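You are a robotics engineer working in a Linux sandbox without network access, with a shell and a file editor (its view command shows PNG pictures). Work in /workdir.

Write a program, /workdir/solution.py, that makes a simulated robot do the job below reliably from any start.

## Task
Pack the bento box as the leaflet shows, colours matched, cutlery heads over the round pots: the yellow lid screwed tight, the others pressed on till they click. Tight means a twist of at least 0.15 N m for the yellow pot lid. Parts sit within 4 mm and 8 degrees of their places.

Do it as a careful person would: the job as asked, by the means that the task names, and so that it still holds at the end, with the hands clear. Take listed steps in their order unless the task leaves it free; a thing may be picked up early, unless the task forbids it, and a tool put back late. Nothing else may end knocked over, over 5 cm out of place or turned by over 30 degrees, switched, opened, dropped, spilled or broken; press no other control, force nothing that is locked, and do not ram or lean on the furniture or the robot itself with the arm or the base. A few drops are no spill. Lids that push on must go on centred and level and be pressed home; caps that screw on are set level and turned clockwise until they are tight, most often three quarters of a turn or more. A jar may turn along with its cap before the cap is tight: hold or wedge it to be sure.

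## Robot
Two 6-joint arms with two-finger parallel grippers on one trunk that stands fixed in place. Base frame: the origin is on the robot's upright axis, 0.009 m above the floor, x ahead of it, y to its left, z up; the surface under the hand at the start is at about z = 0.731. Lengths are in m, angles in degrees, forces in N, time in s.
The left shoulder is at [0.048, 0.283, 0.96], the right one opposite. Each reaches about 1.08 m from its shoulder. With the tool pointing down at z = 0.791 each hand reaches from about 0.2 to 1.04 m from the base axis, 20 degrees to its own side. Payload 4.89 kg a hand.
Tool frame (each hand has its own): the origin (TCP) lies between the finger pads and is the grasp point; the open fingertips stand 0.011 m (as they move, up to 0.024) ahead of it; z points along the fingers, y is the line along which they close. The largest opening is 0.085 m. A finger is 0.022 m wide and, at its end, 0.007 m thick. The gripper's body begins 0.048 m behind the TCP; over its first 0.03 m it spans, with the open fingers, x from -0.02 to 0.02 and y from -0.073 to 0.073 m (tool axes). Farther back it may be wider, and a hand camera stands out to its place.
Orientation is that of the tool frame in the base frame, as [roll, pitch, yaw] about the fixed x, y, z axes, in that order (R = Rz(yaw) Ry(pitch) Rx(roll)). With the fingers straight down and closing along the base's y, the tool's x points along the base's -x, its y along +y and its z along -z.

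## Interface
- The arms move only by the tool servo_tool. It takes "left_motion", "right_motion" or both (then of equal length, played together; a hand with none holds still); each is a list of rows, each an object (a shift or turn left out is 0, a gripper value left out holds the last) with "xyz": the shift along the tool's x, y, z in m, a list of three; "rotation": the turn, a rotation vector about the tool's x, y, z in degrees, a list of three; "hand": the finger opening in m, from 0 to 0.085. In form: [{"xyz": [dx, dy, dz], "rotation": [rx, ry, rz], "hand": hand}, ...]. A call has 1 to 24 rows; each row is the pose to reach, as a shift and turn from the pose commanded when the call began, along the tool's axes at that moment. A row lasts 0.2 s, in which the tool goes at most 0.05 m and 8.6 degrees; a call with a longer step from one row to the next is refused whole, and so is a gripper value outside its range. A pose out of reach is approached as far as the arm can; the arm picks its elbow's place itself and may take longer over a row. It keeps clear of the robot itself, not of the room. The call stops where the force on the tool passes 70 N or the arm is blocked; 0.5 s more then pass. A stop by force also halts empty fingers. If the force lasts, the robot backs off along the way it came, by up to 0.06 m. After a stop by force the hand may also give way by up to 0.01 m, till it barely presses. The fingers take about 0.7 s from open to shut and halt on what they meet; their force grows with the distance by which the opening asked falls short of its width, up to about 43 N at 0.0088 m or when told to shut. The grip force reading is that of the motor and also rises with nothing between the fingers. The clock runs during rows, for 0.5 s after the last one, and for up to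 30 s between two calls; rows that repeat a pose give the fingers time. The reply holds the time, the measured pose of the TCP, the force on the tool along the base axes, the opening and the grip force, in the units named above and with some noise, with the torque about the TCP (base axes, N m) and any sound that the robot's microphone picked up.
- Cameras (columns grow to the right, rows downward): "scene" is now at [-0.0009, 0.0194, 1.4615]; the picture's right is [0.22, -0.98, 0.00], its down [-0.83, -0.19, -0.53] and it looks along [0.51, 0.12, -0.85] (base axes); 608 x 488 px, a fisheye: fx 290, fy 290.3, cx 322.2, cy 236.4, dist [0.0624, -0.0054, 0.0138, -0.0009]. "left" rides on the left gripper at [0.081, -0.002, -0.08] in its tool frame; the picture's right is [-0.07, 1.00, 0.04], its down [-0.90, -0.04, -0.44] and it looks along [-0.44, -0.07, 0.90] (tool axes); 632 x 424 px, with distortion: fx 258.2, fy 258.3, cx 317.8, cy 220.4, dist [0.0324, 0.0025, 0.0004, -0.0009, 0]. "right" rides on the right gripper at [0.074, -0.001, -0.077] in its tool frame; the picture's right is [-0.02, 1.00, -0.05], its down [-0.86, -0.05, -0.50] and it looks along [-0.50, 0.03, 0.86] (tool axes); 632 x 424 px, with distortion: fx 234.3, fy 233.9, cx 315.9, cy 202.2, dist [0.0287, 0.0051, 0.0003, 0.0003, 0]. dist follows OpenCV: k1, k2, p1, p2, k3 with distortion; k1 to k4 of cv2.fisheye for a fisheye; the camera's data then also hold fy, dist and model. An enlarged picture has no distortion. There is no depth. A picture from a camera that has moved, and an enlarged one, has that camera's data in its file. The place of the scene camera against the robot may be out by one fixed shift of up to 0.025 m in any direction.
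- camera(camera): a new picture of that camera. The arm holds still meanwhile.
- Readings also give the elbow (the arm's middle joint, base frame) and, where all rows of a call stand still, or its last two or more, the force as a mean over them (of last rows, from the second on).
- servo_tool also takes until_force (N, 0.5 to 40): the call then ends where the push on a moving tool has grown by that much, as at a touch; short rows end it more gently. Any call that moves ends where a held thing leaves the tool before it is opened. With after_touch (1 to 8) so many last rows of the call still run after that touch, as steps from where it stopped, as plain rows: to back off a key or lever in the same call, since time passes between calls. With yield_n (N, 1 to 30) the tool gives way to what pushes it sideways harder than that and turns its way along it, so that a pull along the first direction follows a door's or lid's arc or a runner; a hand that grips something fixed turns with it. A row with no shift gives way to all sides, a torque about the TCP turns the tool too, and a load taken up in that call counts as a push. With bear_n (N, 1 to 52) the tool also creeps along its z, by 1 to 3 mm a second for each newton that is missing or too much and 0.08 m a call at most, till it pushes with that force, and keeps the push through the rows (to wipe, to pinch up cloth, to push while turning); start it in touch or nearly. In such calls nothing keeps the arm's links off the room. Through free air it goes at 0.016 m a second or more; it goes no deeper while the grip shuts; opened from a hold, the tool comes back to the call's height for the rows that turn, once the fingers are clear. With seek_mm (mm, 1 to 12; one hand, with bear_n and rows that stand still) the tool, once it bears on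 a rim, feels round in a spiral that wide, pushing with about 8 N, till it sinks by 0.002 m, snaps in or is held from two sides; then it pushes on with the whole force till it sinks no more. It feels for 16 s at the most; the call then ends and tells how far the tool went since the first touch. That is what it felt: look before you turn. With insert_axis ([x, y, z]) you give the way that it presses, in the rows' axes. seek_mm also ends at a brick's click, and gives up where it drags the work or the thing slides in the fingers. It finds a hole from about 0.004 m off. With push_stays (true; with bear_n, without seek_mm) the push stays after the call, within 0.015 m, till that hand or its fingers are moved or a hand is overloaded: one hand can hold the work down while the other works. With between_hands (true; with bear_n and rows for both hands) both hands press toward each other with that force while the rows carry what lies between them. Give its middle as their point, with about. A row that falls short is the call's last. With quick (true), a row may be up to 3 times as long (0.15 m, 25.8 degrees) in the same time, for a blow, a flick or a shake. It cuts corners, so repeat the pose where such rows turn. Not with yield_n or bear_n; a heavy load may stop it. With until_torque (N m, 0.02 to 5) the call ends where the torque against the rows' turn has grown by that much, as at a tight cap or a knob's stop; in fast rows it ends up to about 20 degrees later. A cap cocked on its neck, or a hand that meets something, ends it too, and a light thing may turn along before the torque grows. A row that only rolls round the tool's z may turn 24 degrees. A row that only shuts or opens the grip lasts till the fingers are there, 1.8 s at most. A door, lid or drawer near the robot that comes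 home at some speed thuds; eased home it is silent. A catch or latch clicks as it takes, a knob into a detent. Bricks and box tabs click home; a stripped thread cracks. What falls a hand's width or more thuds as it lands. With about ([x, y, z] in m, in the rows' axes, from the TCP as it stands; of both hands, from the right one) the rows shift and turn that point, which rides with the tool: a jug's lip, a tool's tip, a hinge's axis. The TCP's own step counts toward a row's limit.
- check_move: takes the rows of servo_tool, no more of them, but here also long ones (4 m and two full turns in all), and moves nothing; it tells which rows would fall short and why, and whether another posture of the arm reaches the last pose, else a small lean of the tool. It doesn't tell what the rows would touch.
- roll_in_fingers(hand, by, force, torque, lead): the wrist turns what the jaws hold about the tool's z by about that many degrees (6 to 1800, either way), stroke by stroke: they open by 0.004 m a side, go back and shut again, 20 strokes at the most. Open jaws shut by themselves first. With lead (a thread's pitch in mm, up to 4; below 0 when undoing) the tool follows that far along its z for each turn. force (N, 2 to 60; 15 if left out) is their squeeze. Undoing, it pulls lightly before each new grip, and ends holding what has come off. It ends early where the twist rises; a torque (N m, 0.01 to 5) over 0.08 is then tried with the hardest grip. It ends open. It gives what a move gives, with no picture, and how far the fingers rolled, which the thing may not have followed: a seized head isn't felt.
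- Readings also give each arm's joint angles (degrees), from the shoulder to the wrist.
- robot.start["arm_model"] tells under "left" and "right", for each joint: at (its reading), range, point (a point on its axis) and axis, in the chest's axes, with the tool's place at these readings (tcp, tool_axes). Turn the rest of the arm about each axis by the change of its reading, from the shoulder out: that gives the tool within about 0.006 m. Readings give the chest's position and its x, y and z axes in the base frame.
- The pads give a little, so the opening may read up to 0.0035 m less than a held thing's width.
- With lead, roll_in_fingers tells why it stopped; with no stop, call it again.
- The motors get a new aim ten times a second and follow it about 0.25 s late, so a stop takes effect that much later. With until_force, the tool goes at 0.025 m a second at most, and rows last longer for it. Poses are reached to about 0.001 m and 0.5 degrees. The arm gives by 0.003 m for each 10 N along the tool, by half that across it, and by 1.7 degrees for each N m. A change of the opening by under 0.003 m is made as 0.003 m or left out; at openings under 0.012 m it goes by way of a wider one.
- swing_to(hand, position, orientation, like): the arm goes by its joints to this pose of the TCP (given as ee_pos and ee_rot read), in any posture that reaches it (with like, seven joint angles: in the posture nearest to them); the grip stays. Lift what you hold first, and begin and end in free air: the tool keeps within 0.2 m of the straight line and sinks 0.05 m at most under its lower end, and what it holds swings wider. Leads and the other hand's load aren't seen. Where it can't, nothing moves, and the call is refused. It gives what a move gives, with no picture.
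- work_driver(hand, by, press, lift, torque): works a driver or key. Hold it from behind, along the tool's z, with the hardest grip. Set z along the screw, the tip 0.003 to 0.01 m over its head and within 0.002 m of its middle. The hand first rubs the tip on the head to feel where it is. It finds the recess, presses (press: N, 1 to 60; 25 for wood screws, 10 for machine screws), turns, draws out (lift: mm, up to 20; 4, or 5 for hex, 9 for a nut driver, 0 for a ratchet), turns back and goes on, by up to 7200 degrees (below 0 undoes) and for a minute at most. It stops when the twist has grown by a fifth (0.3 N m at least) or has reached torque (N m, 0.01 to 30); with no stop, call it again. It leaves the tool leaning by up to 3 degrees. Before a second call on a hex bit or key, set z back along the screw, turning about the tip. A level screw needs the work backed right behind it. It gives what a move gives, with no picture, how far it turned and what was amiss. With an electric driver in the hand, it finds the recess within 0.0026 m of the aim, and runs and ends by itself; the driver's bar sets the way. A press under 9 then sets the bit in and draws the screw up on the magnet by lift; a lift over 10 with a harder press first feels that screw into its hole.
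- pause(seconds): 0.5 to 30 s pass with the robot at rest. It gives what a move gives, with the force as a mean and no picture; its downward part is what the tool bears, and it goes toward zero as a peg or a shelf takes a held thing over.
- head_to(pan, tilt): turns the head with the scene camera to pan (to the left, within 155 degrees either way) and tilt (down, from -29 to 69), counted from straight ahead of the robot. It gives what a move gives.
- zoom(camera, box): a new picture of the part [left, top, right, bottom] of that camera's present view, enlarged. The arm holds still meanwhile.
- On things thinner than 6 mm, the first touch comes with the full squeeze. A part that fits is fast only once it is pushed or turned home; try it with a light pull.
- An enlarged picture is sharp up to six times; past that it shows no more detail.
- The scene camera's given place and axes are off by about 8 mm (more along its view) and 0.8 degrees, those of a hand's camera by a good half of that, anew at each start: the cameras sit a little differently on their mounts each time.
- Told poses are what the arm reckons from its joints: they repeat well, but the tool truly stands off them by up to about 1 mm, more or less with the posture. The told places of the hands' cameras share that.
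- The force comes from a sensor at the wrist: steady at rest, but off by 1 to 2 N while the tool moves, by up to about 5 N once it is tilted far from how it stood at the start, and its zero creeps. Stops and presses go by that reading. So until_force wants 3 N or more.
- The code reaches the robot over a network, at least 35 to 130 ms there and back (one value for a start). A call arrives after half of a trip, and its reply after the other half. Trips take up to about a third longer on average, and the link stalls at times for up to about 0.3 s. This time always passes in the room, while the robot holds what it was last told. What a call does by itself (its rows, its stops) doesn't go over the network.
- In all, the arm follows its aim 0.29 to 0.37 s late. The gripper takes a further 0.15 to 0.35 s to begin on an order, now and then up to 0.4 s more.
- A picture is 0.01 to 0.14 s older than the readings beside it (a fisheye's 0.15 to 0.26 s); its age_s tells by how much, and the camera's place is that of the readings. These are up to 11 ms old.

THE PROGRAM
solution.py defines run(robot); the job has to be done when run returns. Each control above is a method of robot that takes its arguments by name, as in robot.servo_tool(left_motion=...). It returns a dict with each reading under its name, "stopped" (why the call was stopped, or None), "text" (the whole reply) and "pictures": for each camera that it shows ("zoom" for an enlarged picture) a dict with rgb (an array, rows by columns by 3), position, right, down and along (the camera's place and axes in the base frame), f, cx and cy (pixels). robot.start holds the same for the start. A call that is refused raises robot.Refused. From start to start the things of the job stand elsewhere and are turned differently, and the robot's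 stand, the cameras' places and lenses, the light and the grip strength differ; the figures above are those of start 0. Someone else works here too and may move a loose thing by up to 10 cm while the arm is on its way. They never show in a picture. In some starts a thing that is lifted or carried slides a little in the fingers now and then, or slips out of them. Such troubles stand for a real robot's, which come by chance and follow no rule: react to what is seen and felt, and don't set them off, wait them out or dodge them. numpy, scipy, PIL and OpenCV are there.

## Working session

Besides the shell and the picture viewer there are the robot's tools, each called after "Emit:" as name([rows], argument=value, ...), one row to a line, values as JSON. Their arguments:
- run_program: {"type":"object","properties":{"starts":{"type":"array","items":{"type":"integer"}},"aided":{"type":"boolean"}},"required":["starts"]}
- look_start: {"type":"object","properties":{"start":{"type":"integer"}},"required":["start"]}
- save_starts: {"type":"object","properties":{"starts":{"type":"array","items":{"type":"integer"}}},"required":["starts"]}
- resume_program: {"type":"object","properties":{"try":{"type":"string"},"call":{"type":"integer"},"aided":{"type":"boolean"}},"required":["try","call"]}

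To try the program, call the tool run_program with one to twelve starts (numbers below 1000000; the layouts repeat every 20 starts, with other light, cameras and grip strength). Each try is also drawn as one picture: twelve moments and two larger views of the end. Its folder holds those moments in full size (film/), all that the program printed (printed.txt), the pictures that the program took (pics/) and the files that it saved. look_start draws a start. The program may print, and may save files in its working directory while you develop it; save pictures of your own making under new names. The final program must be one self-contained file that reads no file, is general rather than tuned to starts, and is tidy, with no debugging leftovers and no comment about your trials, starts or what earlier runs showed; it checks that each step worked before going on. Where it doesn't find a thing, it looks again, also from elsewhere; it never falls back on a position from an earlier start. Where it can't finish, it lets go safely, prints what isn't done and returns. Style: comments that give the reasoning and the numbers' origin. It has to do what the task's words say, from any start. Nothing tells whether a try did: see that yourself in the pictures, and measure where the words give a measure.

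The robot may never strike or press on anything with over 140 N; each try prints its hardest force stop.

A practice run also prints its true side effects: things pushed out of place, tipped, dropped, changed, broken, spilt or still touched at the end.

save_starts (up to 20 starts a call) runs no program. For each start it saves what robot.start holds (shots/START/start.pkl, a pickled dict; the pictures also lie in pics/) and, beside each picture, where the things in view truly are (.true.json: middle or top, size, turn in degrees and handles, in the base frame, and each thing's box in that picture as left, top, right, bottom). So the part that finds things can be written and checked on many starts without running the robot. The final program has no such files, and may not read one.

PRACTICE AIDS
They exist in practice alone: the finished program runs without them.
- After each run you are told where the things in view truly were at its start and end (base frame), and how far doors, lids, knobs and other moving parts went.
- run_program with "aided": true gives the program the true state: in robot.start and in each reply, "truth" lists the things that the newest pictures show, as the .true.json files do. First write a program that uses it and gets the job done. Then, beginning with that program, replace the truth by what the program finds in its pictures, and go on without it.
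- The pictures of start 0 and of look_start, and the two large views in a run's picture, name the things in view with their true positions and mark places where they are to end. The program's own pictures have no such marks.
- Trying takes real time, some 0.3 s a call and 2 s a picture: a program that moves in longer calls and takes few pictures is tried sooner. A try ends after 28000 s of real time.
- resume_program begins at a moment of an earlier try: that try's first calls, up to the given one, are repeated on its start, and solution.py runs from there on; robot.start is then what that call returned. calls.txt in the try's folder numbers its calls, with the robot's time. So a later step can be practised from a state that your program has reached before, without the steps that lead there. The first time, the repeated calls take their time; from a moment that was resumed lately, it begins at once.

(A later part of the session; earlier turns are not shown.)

Emit:
run_program(starts=[0,9], aided=true)

```text
start 0: the program ran to its end; ended at 218 s after 36 calls; force stops 0; side effects: none; picture: runs/007_start0/film.png
truly, at the start (base frame, m): bento box middle [0.504, 0.025, 0.769], turned -91.0 degrees; ice pack middle [0.371, -0.044, 0.754], turned 178.0 degrees; divider middle [0.541, -0.193, 0.76], turned 81.0 degrees; divider middle [0.578, -0.199, 0.76], turned 81.0 degrees; lettuce tub middle [0.671, -0.272, 0.751], turned 143.0 degrees; mince tub middle [0.34, -0.192, 0.751], turned -157.0 degrees; salsa pot middle [0.396, -0.312, 0.751], turned -88.0 degrees; dressing pot middle [0.668, -0.004, 0.751], turned 33.0 degrees; travel fork middle [0.345, 0.497, 0.736], turned -89.0 degrees; travel spoon middle [0.428, 0.261, 0.736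], turned -77.0 degrees; cutlery rest middle [0.558, 0.434, 0.739], turned -11.0 degrees; green tub lid middle [0.474, -0.16, 0.737], turned -109.0 degrees; brown tub lid middle [0.717, -0.443, 0.737], turned 179.0 degrees; red pot lid middle [0.502, -0.358, 0.737], turned -173.0 degrees; yellow pot lid middle [0.54, -0.463, 0.737], turned -97.0 degrees; bento lid middle [0.598, 0.269, 0.75], turned 3.0 degrees
truly, at the end (base frame, m): bento box middle [0.504, 0.025, 0.769], turned -91.0 degrees; ice pack middle [0.371, -0.044, 0.754], turned 178.0 degrees; divider middle [0.541, -0.193, 0.76], turned 81.0 degrees; divider middle [0.578, -0.199, 0.76], turned 81.0 degrees; lettuce tub middle [0.671, -0.272, 0.751], turned 143.0 degrees; mince tub middle [0.34, -0.192, 0.751], turned -157.0 degrees; salsa pot middle [0.396, -0.312, 0.751], turned -88.0 degrees; dressing pot middle [0.668, -0.004, 0.751], turned 33.0 degrees; travel fork middle [0.345, 0.497, 0.736], turned -89.0 degrees; travel spoon middle [0.428, 0.261, 0.736], turned -77.0 degrees; cutlery rest middle [0.558, 0.434, 0.739], turned -11.0 degrees; green tub lid middle [0.474, -0.16, 0.737], turned -109.0 degrees; brown tub lid middle [0.717, -0.443, 0.737], turned 179.0 degrees; red pot lid middle [0.502, -0.358, 0.737], turned -173.0 degrees; yellow pot lid middle [0.54, -0.463, 0.737], turned -97.0 degrees; bento lid middle [0.598, 0.269, 0.75], turned 3.0 degrees
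left scale 1.0473 box [503.1  24.7 730.9] -90.65 err [-2.3 -0.3 -3.8] [-0.35 -0.04 -0.21] cpu 70.5
right scale 1.0478 box [503.4  25.  731.1] -90.69 err [ 0.8 -0.2 -1.3] [-0.06 -0.26  0.17] cpu 73.5
head [0. 0. 0.] cpu 223.5146591
divider [ 561. -190.] 81; mince tub [ 358. -190.] 22; brown lid [ 738. -439.] 0; divider [ 598. -196.] 81; green lid [ 493. -157.] 71; lettuce tub [ 694. -269.] 143; spoon [445. 265.] -77; red lid [ 528. -359.] 0; ice pack [389. -41.] 88; yellow lid [ 570. -469.] 0; salsa pot [ 418. -312.] 0; cutlery rest [578. 442.] -10; box lid [626. 279.] 3; dressing pot [684.   1.] 0; fork [370. 517.] -89

start 9: the program ran to its end; ended at 188 s after 36 calls; force stops 0; side effects: none; picture: runs/007_start9/film.png
truly, at the start (base frame, m): bento box middle [0.649, -0.123, 0.771], turned -98.0 degrees; ice pack middle [0.48, 0.03, 0.758], turned -161.0 degrees; divider middle [0.463, -0.553, 0.763], turned -74.0 degrees; divider middle [0.431, -0.562, 0.763], turned -74.0 degrees; lettuce tub middle [0.784, -0.225, 0.755], turned -91.0 degrees; mince tub middle [0.699, -0.356, 0.755], turned -72.0 degrees; salsa pot middle [0.442, -0.354, 0.755], turned -75.0 degrees; dressing pot middle [0.705, -0.429, 0.755], turned 114.0 degrees; travel fork middle [0.459, -0.161, 0.742], turned -115.0 degrees; travel spoon middle [0.478, 0.338, 0.742], turned -81.0 degrees; cutlery rest middle [0.53, 0.232, 0.744], turned -116.0 degrees; green tub lid middle [0.519, -0.319, 0.743], turned 10.0 degrees; brown tub lid middle [0.541, -0.406, 0.743], turned -79.0 degrees; red pot lid middle [0.863, -0.432, 0.743], turned -157.0 degrees; yellow pot lid middle [0.593, -0.595, 0.743], turned -141.0 degrees; bento lid middle [0.736, 0.219, 0.754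], turned -123.0 degrees
truly, at the end (base frame, m): bento box middle [0.649, -0.123, 0.771], turned -98.0 degrees; ice pack middle [0.48, 0.03, 0.758], turned -161.0 degrees; lettuce tub middle [0.784, -0.225, 0.755], turned -91.0 degrees; mince tub middle [0.699, -0.356, 0.755], turned -72.0 degrees; salsa pot middle [0.442, -0.354, 0.755], turned -75.0 degrees; dressing pot middle [0.705, -0.429, 0.755], turned 114.0 degrees; travel fork middle [0.459, -0.161, 0.742], turned -115.0 degrees; travel spoon middle [0.478, 0.338, 0.742], turned -81.0 degrees; cutlery rest middle [0.53, 0.232, 0.744], turned -116.0 degrees; green tub lid middle [0.519, -0.319, 0.743], turned 10.0 degrees; brown tub lid middle [0.541, -0.406, 0.743], turned -79.0 degrees; red pot lid middle [0.863, -0.432, 0.743], turned -157.0 degrees; bento lid middle [0.736, 0.219, 0.754], turned -123.0 degrees; leaflet middle [0.957, -0.178, 0.87], turned -100.0 degrees
left scale 0.9237 box [ 649.2 -123.2  737.2] -98.04 err [ -4.9   2.1 -10.1] [ 0.33 -0.1  -0.55] cpu 53.4
right scale 0.9247 box [ 648.9 -123.4  737.6] -98.15 err [ 0.   0.  -1.7] [0.2  0.03 0.22] cpu 61.4
head [0. 0. 0.] cpu 283.558692265
ice pack [451.  28.] 108; divider [ 438. -564.] 105; divider [ 403. -570.] 105; mince tub [ 671. -359.] 107; green lid [ 492. -324.] 10; red lid [ 849. -441.] 0; box lid [707. 220.] 57; brown lid [ 511. -410.] 101; yellow lid [ 573. -610.] 0; dressing pot [ 677. -433.] 0; cutlery rest [506. 235.] -115; salsa pot [ 413. -359.] 0; spoon [445. 336.] -82; lettuce tub [ 754. -227.] 89; fork [ 433. -166.] -112
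```

```bash
cd /workdir && ls -la . src dev && cat src/a_shapes.py
```

```text
.:
total 84
drwxr-xr-x  9 agent agent  4096 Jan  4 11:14 .
drwxr-xr-x 22 root  root   4096 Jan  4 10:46 ..
drwxr-xr-x  2 agent agent  4096 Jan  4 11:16 dev
-rw-r--r--  1 agent agent   598 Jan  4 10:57 mont.py
drwxr-xr-x  2 agent agent  4096 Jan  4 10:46 pics
drwxr-xr-x  9 agent agent  4096 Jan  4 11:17 runs
drwxr-xr-x 12 agent agent  4096 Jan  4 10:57 shots
-rw-r--r--  1 agent agent 43657 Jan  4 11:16 solution.py
drwxr-xr-x  2 agent agent  4096 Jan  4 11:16 src
drwxr-xr-x  3 agent agent  4096 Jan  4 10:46 start0
drwxr-xr-x  2 agent agent  4096 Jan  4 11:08 tmp

dev:
total 60
drwxr-xr-x 2 agent agent 4096 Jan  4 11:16 .
drwxr-xr-x 9 agent agent 4096 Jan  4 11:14 ..
-rw-r--r-- 1 agent agent 2490 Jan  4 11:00 base0.py
-rw-r--r-- 1 agent agent 2722 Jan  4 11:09 base1.py
-rw-r--r-- 1 agent agent 1975 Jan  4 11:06 colors.py
-rw-r--r-- 1 agent agent 4048 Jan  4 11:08 m1.py
-rw-r--r-- 1 agent agent 1312 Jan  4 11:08 m2.py
-rw-r--r-- 1 agent agent 4391 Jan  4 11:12 m3.py
-rw-r--r-- 1 agent agent 1122 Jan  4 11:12 m4.py
-rw-r--r-- 1 agent agent 4106 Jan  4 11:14 m5.py
-rw-r--r-- 1 agent agent  954 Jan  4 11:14 m6.py
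-rw-r--r-- 1 agent agent  888 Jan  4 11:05 show.py
-rw-r--r-- 1 agent agent  955 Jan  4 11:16 tail_survey.py

src:
total 56
drwxr-xr-x 2 agent agent  4096 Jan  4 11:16 .
drwxr-xr-x 9 agent agent  4096 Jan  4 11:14 ..
-rw-r--r-- 1 agent agent 13585 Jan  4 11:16 a_shapes.py
-rw-r--r-- 1 agent agent 12260 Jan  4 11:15 b_vision.py
-rw-r--r-- 1 agent agent  7421 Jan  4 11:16 c_hands.py
-rw-r--r-- 1 agent agent  9436 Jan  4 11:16 d_scene.py
"""Pack the bento box in the leaflet's order.

All parts share one scale factor, so each is described once, in nominal millimetres.  The hand
cameras are calibrated on the box, which also gives that factor and the table's height.  A part
is found by its colours, and its outline is then fitted to the picture's edges.  The fits leave
about 0.7 mm of play, so the held part and its place are both measured again, by the same camera,
just before it goes in.  Every step is checked by depth, sound or picture.
"""
import cv2
import numpy as np
from scipy.ndimage import gaussian_filter1d
from scipy.optimize import least_squares
from scipy.spatial.transform import Rotation

MM = 0.001
UP = np.array([0.0, 0.0, 1.0])


class Setback(Exception):
    """A step did not work out; it may be tried again."""


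# ------------------------------------------------------------------------------------ poses

def pose_of(position=(0, 0, 0), yaw=0.0):
    """A level frame as a 4 x 4 matrix."""
    return twist(position, (0, 0, np.radians(yaw)))


def twist(shift, turn):
    pose = np.eye(4)
    pose[:3, :3] = cv2.Rodrigues(np.array(turn, float))[0]
    pose[:3, 3] = shift
    return pose


def raised(pose, height):
    return pose_of((0, 0, height)) @ pose


def apply(pose, points):
    return np.asarray(points) @ pose[:3, :3].T + pose[:3, 3]


def unit(vectors):
    return vectors / (np.linalg.norm(vectors, axis=-1, keepdims=True) + 1e-12)


def wrap(angle, period=360.0):
    return (angle + period / 2) % period - period / 2


def yaw_of(pose):
    """Heading of a frame, taken from its y axis so that it also serves a downward tool."""
    return np.degrees(np.arctan2(-pose[0, 1], pose[1, 1]))


def tilt_of(pose):
    return np.degrees(np.arccos(np.clip(pose[2, 2], -1, 1)))


def turn_between(a, b):
    """Rotation vector from frame a to frame b, in a's axes and degrees."""
    return Rotation.from_matrix(a[:3, :3].T @ b[:3, :3]).as_rotvec(degrees=True)


def apart(a, b):
    """Level distance between two frames."""
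    return np.linalg.norm(a[:2, 3] - b[:2, 3])


inverse = np.linalg.inv


# ---------------------------------------------------------------------------------- colours

def contrast(a, b):
    """Ratio of two channels; the offset keeps the grain of dark pixels down."""
    return (a - b) / (a + b + 0.06)


def tealness(r, g, b):
    return (g - r - abs(g - b)) / (g + r + 0.06)


def whiteness(r, g, b):
    low, high = np.minimum(np.minimum(r, g), b), np.maximum(np.maximum(r, g), b)
    return low / (high + 0.06) + 0.3 * np.log(low + 0.06)


# An outline is where its cue falls, going outward.  Only the fall counts, so a camera's colour
# cast does not matter, and as the cues are ratios, shadows hardly do.
CUES = {
    'teal': tealness,
    'dot': lambda r, g, b: -tealness(r, g, b),
    'blue': lambda r, g, b: 2 * contrast(b, g),
    'green': lambda r, g, b: contrast(g, np.maximum(r, b)),
    'red': lambda r, g, b: contrast(r, g),
    'yellow': lambda r, g, b: contrast(np.minimum(r, g), b) + 0.2 * np.log(r + 0.06),
    'warm': lambda r, g, b: contrast(r, b) + contrast(r, g),
    'white': whiteness,
    'print': lambda r, g, b: -np.log(r + g + b + 0.2),
}

# Generous windows that tell the parts apart: middle hue and its half width (degrees), lowest and
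# highest saturation, lowest and highest value.
COLOURS = {
    'teal': (176, 22, 0.22, 1, 0.06, 1),
    'blue': (212, 18, 0.18, 1, 0.2, 1),
    'green': (116, 24, 0.35, 1, 0.15, 1),
    'red': (2, 16, 0.45, 1, 0.2, 1),
    'yellow': (49, 13, 0.45, 1, 0.5, 1),
    'orange': (26, 13, 0.5, 1, 0.5, 1),
    'brown': (28, 13, 0.42, 1, 0.12, 0.7),
    'white': (0, 180, 0, 0.3, 0.4, 1),
    'lettuce': (92, 28, 0.25, 1, 0.15, 1),
    'mince': (24, 26, 0.15, 1, 0.04, 0.6),
    'salsa': (12, 30, 0.35, 1, 0.2, 1),
    'dressing': (40, 15, 0.3, 1, 0.4, 1),
}


def has_colour(hsv, name):
    hue, spread, s_low, s_high, v_low, v_high = COLOURS[name]
    h, s, v = hsv[..., 0], hsv[..., 1], hsv[..., 2]
    return ((abs(wrap(h - hue)) <= spread) & (s >= s_low) & (s <= s_high)
            & (v >= v_low) & (v <= v_high))


# ----------------------------------------------------------------------------------- shapes
# Nominal millimetres, measured in calibrated pictures of the parts.  A part's origin is the
# middle of its underside, x runs along its length and z up.

def rounded(a, b, radius, centre=(0, 0), spacing=4.0):
    """Points and outward normals round a rectangle of half sizes a, b with rounded corners."""
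    points, normals = [], []
    corners = np.array([(1, 1), (-1, 1), (-1, -1), (1, -1)]) * (a - radius, b - radius)
    for k, corner in enumerate(corners):
        for t in fractions(radius * np.pi / 2, min(spacing, 3.0)):
            normals.append((np.cos((k + t) * np.pi / 2), np.sin((k + t) * np.pi / 2)))
            points.append(corner + radius * np.array(normals[-1]))
        side = corners[(k + 1) % 4] - corner
        for t in fractions(np.linalg.norm(side), spacing):
            normals.append((np.cos((k + 1) * np.pi / 2), np.sin((k + 1) * np.pi / 2)))
            points.append(corner + t * side + radius * np.array(normals[-1]))
    return np.array(points) + centre, np.array(normals)


def fractions(length, spacing):
    """Even sample places along a stretch; short ones get three so that a part's ends count."""
    count = max(3, round(length / spacing)) if length > 3.5 else 0
    return (np.arange(count) + 0.5) / max(count, 1)


def oval(a, b, centre, span=180):
    angles = np.radians(np.linspace(-span, span, 33)[1:])
    circle = np.c_[np.cos(angles), np.sin(angles)]
    return circle * (a, b) + centre, unit(circle * (b, a))


def polyline(corners, centre=(0, 0)):
    """Points and outward normals along corners that run anticlockwise."""
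    corners = np.array(corners, float) + centre
    pairs = [(p + t * (q - p), unit(q - p)[::-1] * (1, -1))
             for p, q in zip(corners, corners[1:]) for t in fractions(np.linalg.norm(q - p), 5.0)]
    return tuple(np.array(column) for column in zip(*pairs))


def hollow(outline):
    return outline[0], -outline[1]


def edge_rows(cue, points, face_a, face_b, out, fillet):
    """Edge samples: place, normals of the two faces that meet there, way out, fillet, cue."""
    count = len(points)
    vectors = [np.broadcast_to(v, (count, 3)) for v in (points, face_a, face_b, out)]
    return np.c_[np.hstack(vectors), np.full(count, fillet), np.full(count, list(CUES).index(cue))]


def rim(cue, outline, z, facing=1, fillet=0.0):
    """The edge between an upright wall and a top (facing 1) or an underside (-1)."""
    points, normals = (np.c_[v, np.zeros(len(v))] for v in outline)
    out = normals + facing * UP
    return edge_rows(cue, points + z * UP - fillet * out, normals, facing * UP, out, fillet)


def slab(cue, outline, bottom, top, fillet=0.0):
    return np.vstack([rim(cue, outline, top, 1, fillet), rim(cue, outline, bottom, -1, fillet)])


def marking(cue, outline, z):
    """A flat outline: a knife edge, which is seen from anywhere above."""
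    points, normals = (np.c_[v, np.zeros(len(v))] for v in outline)
    return edge_rows(cue, points + z * UP, 0.01 * normals + UP, 0.01 * normals - UP, normals, 0)


def uprights(cue, a, b, bottom, top, fillet):
    """The four upright edges of a block."""
    heights = np.outer(bottom + (top - bottom) * fractions(top - bottom, 4.0), UP)
    return np.vstack([edge_rows(cue, heights + (i * (a - fillet), j * (b - fillet), 0),
                                (i, 0, 0), (0, j, 0), (i, j, 0), fillet)
                      for i in (-1, 1) for j in (-1, 1)])


def patch(colour, xs, ys, z):
    """Places that have to show a colour."""
    return colour, np.array([(x, y, z) for x in xs for y in ys], float)


class Shape:
    """half: half length and half width; symmetry: the turn that changes nothing (0: any)."""

    def __init__(self, half, corner, height, symmetry, edges, patches):
        self.half, self.height, self.symmetry = np.array(half, float), height, symmetry
        self.corner, self.patches = corner, patches
        self.footprint = np.vstack([rounded(*half, corner)[0], np.array(
            [(1, 1), (-1, 1), (-1, -1), (1, -1)]) * (self.half - 0.3 * corner)])
        self.hull = np.vstack([np.c_[self.footprint, np.full(len(self.footprint), z)]
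                               for z in (0, height)])
        rows = np.vstack(edges)
        self.points, self.face_a, self.face_b, self.out = np.split(rows[:, :12], 4, axis=1)
        self.fillet, self.cue = rows[:, 12], rows[:, 13].astype(int)
        self.along = unit(np.cross(self.face_a, self.face_b))

    def outline(self, eye, every=slice(None)):
        """Edge places, their outward directions, and which of them are contours from the eye."""
        view = unit(np.asarray(eye)[..., None, :] - self.points[every])
        a, b = (view * self.face_a[every]).sum(-1), (view * self.face_b[every]).sum(-1)
        across = unit(np.cross(self.along[every], view))
        across *= np.sign((across * self.out[every]).sum(-1, keepdims=True))
        return self.points[every] + self.fillet[every, None] * across, across, a * b < 0


BOX_HALF, BOX_INSIDE, BOX_HEIGHT, FLOOR = (113.5, 86.5), (110.5, 83.5), 70.5, 4.0
SEATS = {'green': (-59, 43), 'brown': (-59, -43), 'red': (59, 43), 'yellow': (59, -43)}
LANES = {'fork': 14, 'spoon': -14}      # across the rest, with the heads toward +x
REST_TOP = 8.0
TINES = [(25, -6), (38, -11), (48, -11), (75, -10.3), (75, -8.3), (48, -7.2), (48, -5.0),
         (75, -4.1), (75, -2.1), (48, -1.1)]
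FORK_HEAD = TINES + [(x, -y) for x, y in TINES[::-1]]


def box_shape(with_dots):
    edges = [rim('teal', rounded(*BOX_HALF, 14.5), BOX_HEIGHT)]
    if with_dots:
        edges += [marking('dot', oval(11, 11, seat), FLOOR + 0.3) for seat in SEATS.values()]
    return Shape(BOX_HALF, 14.5, BOX_HEIGHT, 360 if with_dots else 180, edges,
                 [patch('teal', (-105, 105), (-78, -40, 40, 78), BOX_HEIGHT - 3)])


def container_shape(food, a, b, corner):
    """A white cup with walls 2 mm thick that narrows by 1.5 mm a side toward its foot."""
    edges = [rim('white', rounded(a, b, corner), 38),
             rim('white', hollow(rounded(a - 2, b - 2, corner - 2)), 38),
             rim('white', rounded(a - 1.5, b - 1.5, corner - 1.5), 0, -1)]
    return Shape((a, b), corner, 38, 0 if a == b else 180, edges,
                 [patch(food, np.linspace(-a / 2, a / 2, 5), (-b / 3, 0, b / 3), 34)])


def lid_shape(colour, cue, a, b, corner):
    return Shape((a, b), corner, 11, 0 if a == b else 180,
                 [rim(cue, rounded(a, b, corner), 11, 1, 0.5),
                  rim(cue, rounded(a, b, corner), 0, -1)],
                 [patch(colour, np.linspace(-a, a, 5) * 0.6, (-0.6 * b, 0, 0.6 * b), 11)])


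def cutlery_shape(head, head_z):
    return Shape((75, 12.5), 2, 9, 360,
                 [slab('warm', polyline([(23, 6), (-75, 6), (-75, -6), (23, -6)]), 0, 9, 2),
                  marking('warm', head, head_z)],
                 [patch('orange', range(-65, 20, 12), (0,), 7),
                  patch('orange', (40, 45), (-6, 0, 6), head_z)])


def divider_shape():
    sides = [polyline([(47, 2), (-47, 2)]), polyline([(-47, -2), (47, -2)])]
    ends = np.array([(i * 50.5, y) for i in (-1, 1) for y in np.linspace(-0.8, 0.8, 4)])
    return Shape((50.5, 2), 0.5, 44, 180,
                 [rim('white', side, 44, 1, 0.5) for side in sides]
                 + [slab('white', (ends, np.sign(ends) * (1, 0)), 0, 44, 4),
                    uprights('white', 50.5, 2, 4, 40, 0.5)],
                 [patch('white', range(-40, 41, 20), (0,), z) for z in (42, 34)])


EMPTY_BOX, BOX = box_shape(True), box_shape(False)
SHAPES = {
    'ice pack': Shape((82, 7), 2, 44, 180,
                      [slab('blue', rounded(82, 7, 2), 0, 44, 2),
                       uprights('blue', 82, 7, 3, 41, 2)],
                      [patch('blue', range(-70, 71, 20), (0,), 42)]),
    'divider': divider_shape(),
    'lettuce tub': container_shape('lettuce', 37.7, 23.7, 12),
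    'mince tub': container_shape('mince', 37.7, 23.7, 12),
    'salsa pot': container_shape('salsa', 22.6, 22.6, 22.6),
    'dressing pot': container_shape('dressing', 18.6, 18.6, 18.6),
    'green lid': lid_shape('green', 'green', 41.5, 27.5, 15.6),
    'brown lid': lid_shape('brown', 'warm', 41.5, 27.5, 15.6),
    'red lid': lid_shape('red', 'red', 26.5, 26.5, 26.5),
    'yellow lid': lid_shape('yellow', 'yellow', 22.5, 22.5, 22.5),
    'cutlery rest': Shape((108, 27), 1.5, 14, 360,
                          [slab('white', rounded(108, 27, 1.5), 0, REST_TOP, 1.5),
                           marking('print', oval(24, 12.5, (51, LANES['spoon'])), REST_TOP),
                           marking('print', polyline(FORK_HEAD, (0, LANES['fork'])), REST_TOP)]
                          + [marking('print', polyline(side, (0, y)), REST_TOP)
                             for y in LANES.values()
                             for side in ([(0, 6), (-55, 6)], [(-55, -6), (0, -6)])],
                          [patch('white', (-98, -88, 88, 98), (-17, 0, 17), REST_TOP)]),
    'spoon': cutlery_shape(oval(24, 12.5, (51, 0), 145), 9),
    'fork': cutlery_shape(polyline(FORK_HEAD), 2),
    'box lid': Shape((117.5, 90.5), 18.3, 36, 180,
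                     [slab('teal', rounded(117.5, 90.5, 18.3), 0, 10.5),
                      rim('white', rounded(50, 8, 2), 34.5, 1, 2.5)],
                     [patch('teal', (-95, -70, 70, 95), (-70, 0, 70), 10.5),
                      patch('white', range(-40, 41, 20), (0,), 34)]),
}
```

```bash
cd /workdir && cat src/b_vision.py
```

```text
# ---------------------------------------------------------------------------------- pictures

def tip_reach(opening):
    """How far the fingertips stand ahead of the TCP: they swing on links 57.5 mm long, from
    11 mm when open to 24 mm when shut."""
    return np.sqrt(0.0575 ** 2 - (opening / 2 - 0.0055) ** 2) - 0.033


def gripper_blocks(opening):
    """The gripper as blocks (x, y and z ranges in the tool frame): pads, their backs, the
    knuckles 38 mm above the tips, the palm and the camera."""
    inner, tip = opening / 2, tip_reach(opening)
    finger = [((-0.011, 0.011), (inner, inner + 0.007), (tip - 0.038, tip)),
              ((-0.008, 0.008), (inner, inner + 0.014), (tip - 0.038, tip - 0.006)),
              ((-0.015, 0.015), (inner, inner + 0.036), (tip - 0.06, tip - 0.038))]
    mirrored = [(x, (-y[1], -y[0]), z) for x, y, z in finger]
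    return finger + mirrored + [((-0.02, 0.02), (-0.073, 0.073), (-0.08, tip - 0.06)),
                                ((-0.06, 0.105), (-0.04, 0.04), (-0.12, -0.072))]


def sample(image, pixels):
    flat = np.ascontiguousarray(pixels, np.float32).reshape(-1, pixels.shape[-2], 2)
    parts = [cv2.remap(image, flat[k:k + 30000], None, cv2.INTER_LINEAR)
             for k in range(0, len(flat), 30000)]      # remap takes under 2 ** 15 rows
    return np.concatenate(parts).reshape(pixels.shape[:-1] + image.shape[2:])


class Picture:
    """An enlarged, and so undistorted, picture.  camera.error corrects the told camera pose."""

    def __init__(self, data, camera):
        self.rgb = data['rgb'].astype(np.float32) / 255
        self.smooth = cv2.GaussianBlur(self.rgb, (0, 0), 1.0)
        self.f, self.centre = data['f'], np.array([data['cx'], data['cy']])
        self.told, self.camera = told_pose(data), camera
        self.clear = np.zeros(self.rgb.shape[:2], np.uint8)
        self.clear[3:-3, 3:-3] = 1

    @property
    def pose(self):
        return self.told @ self.camera.error

    def pixels(self, points):
        """Where points given in the camera's frame are seen."""
        return self.f * points[..., :2] / np.maximum(points[..., 2:], 0.004) + self.centre

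    def project(self, points):
        return self.pixels(apply(inverse(self.pose), points))

    def shows(self, pixels):
        return sample(self.clear, pixels) > 0

    def hide(self, points):
        """Leave out of all fits what lies behind the hull of these points."""
        hull = cv2.convexHull(np.clip(self.project(points), -20000, 20000).astype(np.int32))
        cv2.fillConvexPoly(self.clear, hull, 0)

    def coloured(self, pixels, colour):
        rgb = sample(self.smooth, pixels)
        hsv = cv2.cvtColor(rgb.reshape(-1, 1, 3), cv2.COLOR_RGB2HSV).reshape(rgb.shape)
        return has_colour(hsv, colour)


def told_pose(data):
    pose = pose_of(data['position'])
    pose[:3, :3] = Rotation.from_matrix(
        np.c_[data['right'], data['down'], data['along']]).as_matrix()
    return pose


def cue_values(rgb, cues):
    """Each edge sample's own cue; the samples run along the first axis."""
    values = np.zeros(rgb.shape[:-1], np.float32)
    for index, cue in enumerate(CUES.values()):
        if (cues == index).any():
            values[cues == index] = cue(*np.moveaxis(rgb[cues == index], -1, 0))
    return values


# ------------------------------------------------------------------------------- edge fitting

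def find_edges(picture, pixels, normals, cues, reach):
    """Along each normal, the offset in pixels of the edge where the cue falls, or NaN."""
    steps = np.arange(-np.ceil(reach) - 3, np.ceil(reach) + 3.1, 0.5)
    line = pixels[:, None] + steps[:, None] * normals[:, None]
    aside = (normals[:, ::-1] * (1.2, -1.2))[:, None]
    profile = sum(sample(picture.rgb, line + k * aside) for k in (-1, 0, 1)) / 3
    profile = gaussian_filter1d(profile, 1.0, axis=1)
    value, clear = cue_values(profile, cues), picture.shows(line)
    fall = ((value[:, :-6] - value[:, 6:]) * (clear[:, :-6] & clear[:, 6:]))[:, 3:-3]
    best = (np.sqrt(np.maximum(fall, 0)) * (1 - 0.4 * abs(steps[6:-6]) / reach)).argmax(1)
    rows = np.arange(len(pixels))
    # The cue is not linear in the colours, so the edge's exact place is the middle of the
    # colour change itself.
    change = np.diff(profile[rows[:, None], best[:, None] + np.arange(1, 12)], axis=1)
    weight = np.maximum((change * change.sum(1, keepdims=True)).sum(2), 0) ** 2 + 1e-20
    offset = steps[best + 6] + (weight * np.arange(-2.25, 2.5, 0.5)).sum(1) / weight.sum(1)
    return np.where(fall[rows, best] > 0.05, offset, np.nan)


class Matches:
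    """A shape's contour points paired with the edges found near them in one picture."""

    def __init__(self, shape, picture, to_camera, reach):
        points, across, contour = shape.outline(inverse(to_camera)[:3, 3])
        pixels = picture.pixels(apply(to_camera, points))
        seen = contour & picture.shows(pixels)
        self.picture, self.expected = picture, int(seen.sum())
        self.index = np.flatnonzero(seen)
        points, pixels = points[seen], pixels[seen]
        along = picture.pixels(apply(to_camera, points + shape.along[seen])) - pixels
        outward = picture.pixels(apply(to_camera, points + across[seen])) - pixels
        normals = unit(along[:, ::-1] * (1, -1))
        per_mm = (normals * outward).sum(1)
        normals, per_mm = normals * np.sign(per_mm)[:, None], abs(per_mm)
        offset = np.zeros(0)
        if self.expected:
            offset = find_edges(picture, pixels, normals, shape.cue[seen],
                                max(2.0, reach * np.median(per_mm)))
        found = np.isfinite(offset)
        self.index, self.points = self.index[found], points[found]
        self.normals, self.per_mm = normals[found], per_mm[found]
        self.edges = pixels[found] + offset[found, None] * self.normals

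    def misses(self, to_camera):
        """Distances to the edges in mm (a pixel counts as 0.6 mm at the most)."""
        pixels = self.picture.pixels(apply(to_camera, self.points))
        return ((pixels - self.edges) * self.normals).sum(1) / np.maximum(self.per_mm, 1.7)


def fit_edges(shape, pictures, to_camera, spread, reach):
    """Fit the numbers x in to_camera(x, picture), each known beforehand to within its spread.

    The search narrows from reach (mm) down to 1 mm.  Returns x and the support: the share of the
    contour in view that then lies on an edge.
    """
    spread = np.array(spread, float)
    x = np.zeros(len(spread))

    def misses(x):
        return np.concatenate([m.misses(to_camera(x * spread, m.picture)) for m in matches])

    for width in [reach] + [w for w in (8.0, 5.0, 3.0, 1.8) if w < reach] + [1.0, 1.0]:
        matches = [Matches(shape, p, to_camera(x * spread, p), width) for p in pictures]
        for _ in range(5):
            miss = misses(x)
            if len(miss) < 8:
                return x * spread, 0.0
            slope = np.array([misses(x + 1e-3 * e) - miss for e in np.eye(len(x))]).T / 1e-3
            weight = 1 / (1 + (miss / (0.35 * width)) ** 2) ** 2
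            # Neighbouring edge points err alike: a picture counts as 40 points good to 0.15 mm.
            weight *= min(1, 40 * len(pictures) / len(miss)) / (0.15 * width) ** 2
            x -= np.linalg.solve((slope.T * weight) @ slope + np.eye(len(x)),
                                 (slope.T * weight) @ miss + x)
    return x * spread, (abs(misses(x)) < 0.45).sum() / sum(m.expected for m in matches)


def sized(pose, scale):
    """The map from a shape's nominal millimetres to metres."""
    return pose @ np.diag([scale * MM] * 3 + [1])


def fit_pose(shape, scale, pictures, pose, shift, turn, reach=5.0, pivot=None):
    """Refine a pose that is known to within shift (mm) and turn (degrees) in a pivot's axes."""
    pivot = pose if pivot is None else pivot
    from_pivot = inverse(pivot) @ pose
    views = {picture: inverse(picture.pose) @ pivot for picture in pictures}
    model = sized(from_pivot, scale)
    x, support = fit_edges(shape, pictures, lambda x, p: views[p] @ twist(x[:3], x[3:]) @ model,
                           np.r_[np.multiply(shift, MM), np.radians(turn)], reach)
    return pivot @ twist(x[:3], x[3:]) @ from_pivot, support


def fit_standing(shape, scale, pictures, pose, reach=5.0, rise=0.3):
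    """Refine the pose of a thing that stands level at a known height."""
    return fit_pose(shape, scale, pictures, pose, (8, 8, rise),
                    (0, 0, 8 if shape.symmetry else 0), reach)


def colour_match(shape, scale, picture, poses):
    """For each pose, the share of the shape's worst patch that shows its colour."""
    worst = np.ones(len(poses))
    for colour, points in shape.patches:
        places = np.einsum('hij,nj->hni', poses[:, :3, :3], points * scale * MM)
        pixels = picture.project(places + poses[:, None, :3, 3])
        seen = picture.shows(pixels)
        share = (picture.coloured(pixels, colour) & seen).sum(1)
        worst = np.minimum(worst, share / np.maximum(seen.sum(1), 0.5 * len(points)))
    return worst


def contour_match(shape, scale, picture, poses, gap):
    """For each pose, how clearly the cue falls from gap mm inside the contour to gap outside."""
    every = slice(None, None, max(1, len(shape.points) // 70))
    to_camera = (inverse(picture.pose) @ sized(poses, scale)).astype(np.float32)
    points, across, contour = shape.outline(inverse(to_camera)[:, :3, 3], every)
    values, seen = [], contour
    for shift in (-min(gap, 0.6 * shape.half[1]), gap):
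        pixels = picture.pixels((points + shift * across) @ to_camera[:, :3, :3].transpose(0, 2, 1)
                                + to_camera[:, None, :3, 3])
        seen = seen & picture.shows(pixels)
        values.append(cue_values(sample(picture.smooth, pixels).swapaxes(0, 1), shape.cue[every]).T)
    fall = np.clip((values[0] - values[1]) / 0.25, 0, 1) * seen
    return fall.sum(1) / np.maximum(seen.sum(1), 0.7 * contour.sum(1) + 1)


def search(shape, scale, picture, region, z, step=4.0, rise=0.3, count=4):
    """Where a shape stands at height z within region (x and y ranges), as (quality, pose), best
    first.  A grid of poses is thinned by colour, ranked by contour, and the best are fitted."""
    (x_low, x_high), (y_low, y_high) = region
    grid = np.mgrid[x_low:x_high:step * MM, y_low:y_high:step * MM]
    places = np.dstack([*grid, np.full(grid[0].shape, z)])
    colour, points = shape.patches[0]
    pixels = picture.project(places + points[0, 2] * scale * MM * UP)
    seen = picture.shows(pixels)
    marked = (picture.coloured(pixels, colour) & seen).astype(np.float32)
    poses = []
    turns = max(1, round(np.radians(shape.symmetry) * shape.half[0] / (1.3 * step)))
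    for yaw in np.arange(turns) * shape.symmetry / turns:
        cells = np.rint(apply(pose_of(yaw=yaw), points)[:, :2] * scale / step).astype(int)
        size = abs(cells).max()
        kernel = np.zeros((2 * size + 1,) * 2, np.float32)
        np.add.at(kernel, tuple((cells + size).T), 1 / len(cells))
        hits, views = (cv2.filter2D(m, -1, kernel, borderType=cv2.BORDER_CONSTANT)
                       for m in (marked, seen.astype(np.float32)))
        chosen = places[(hits > 0.72 * views) & (views > 0.45)]
        poses.append(np.tile(pose_of(yaw=yaw), (len(chosen), 1, 1)))
        poses[-1][:, :3, 3] = chosen
    poses = np.concatenate(poses)
    scores = np.zeros(len(poses))
    for k in range(0, len(poses), 5000):
        batch = slice(k, k + 5000)
        scores[batch] = (colour_match(shape, scale, picture, poses[batch])
                         * contour_match(shape, scale, picture, poses[batch], 0.7 * step))
    found = []
    while len(found) < count and scores.max(initial=0) > 0.15:
        guess = poses[scores.argmax()]
        near = np.linalg.norm(poses[:, :2, 3] - guess[:2, 3], axis=1) < 4 * step * MM
        if shape.symmetry == 360:
            near &= poses[:, :2, 0] @ guess[:2, 0] > 0
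        scores[near] = 0
        pose, support = fit_standing(shape, scale, [picture], guess, 1.3 * step, rise)
        found.append((support * colour_match(shape, scale, picture, pose[None])[0], pose))
    return sorted(found, key=lambda entry: -entry[0])
```

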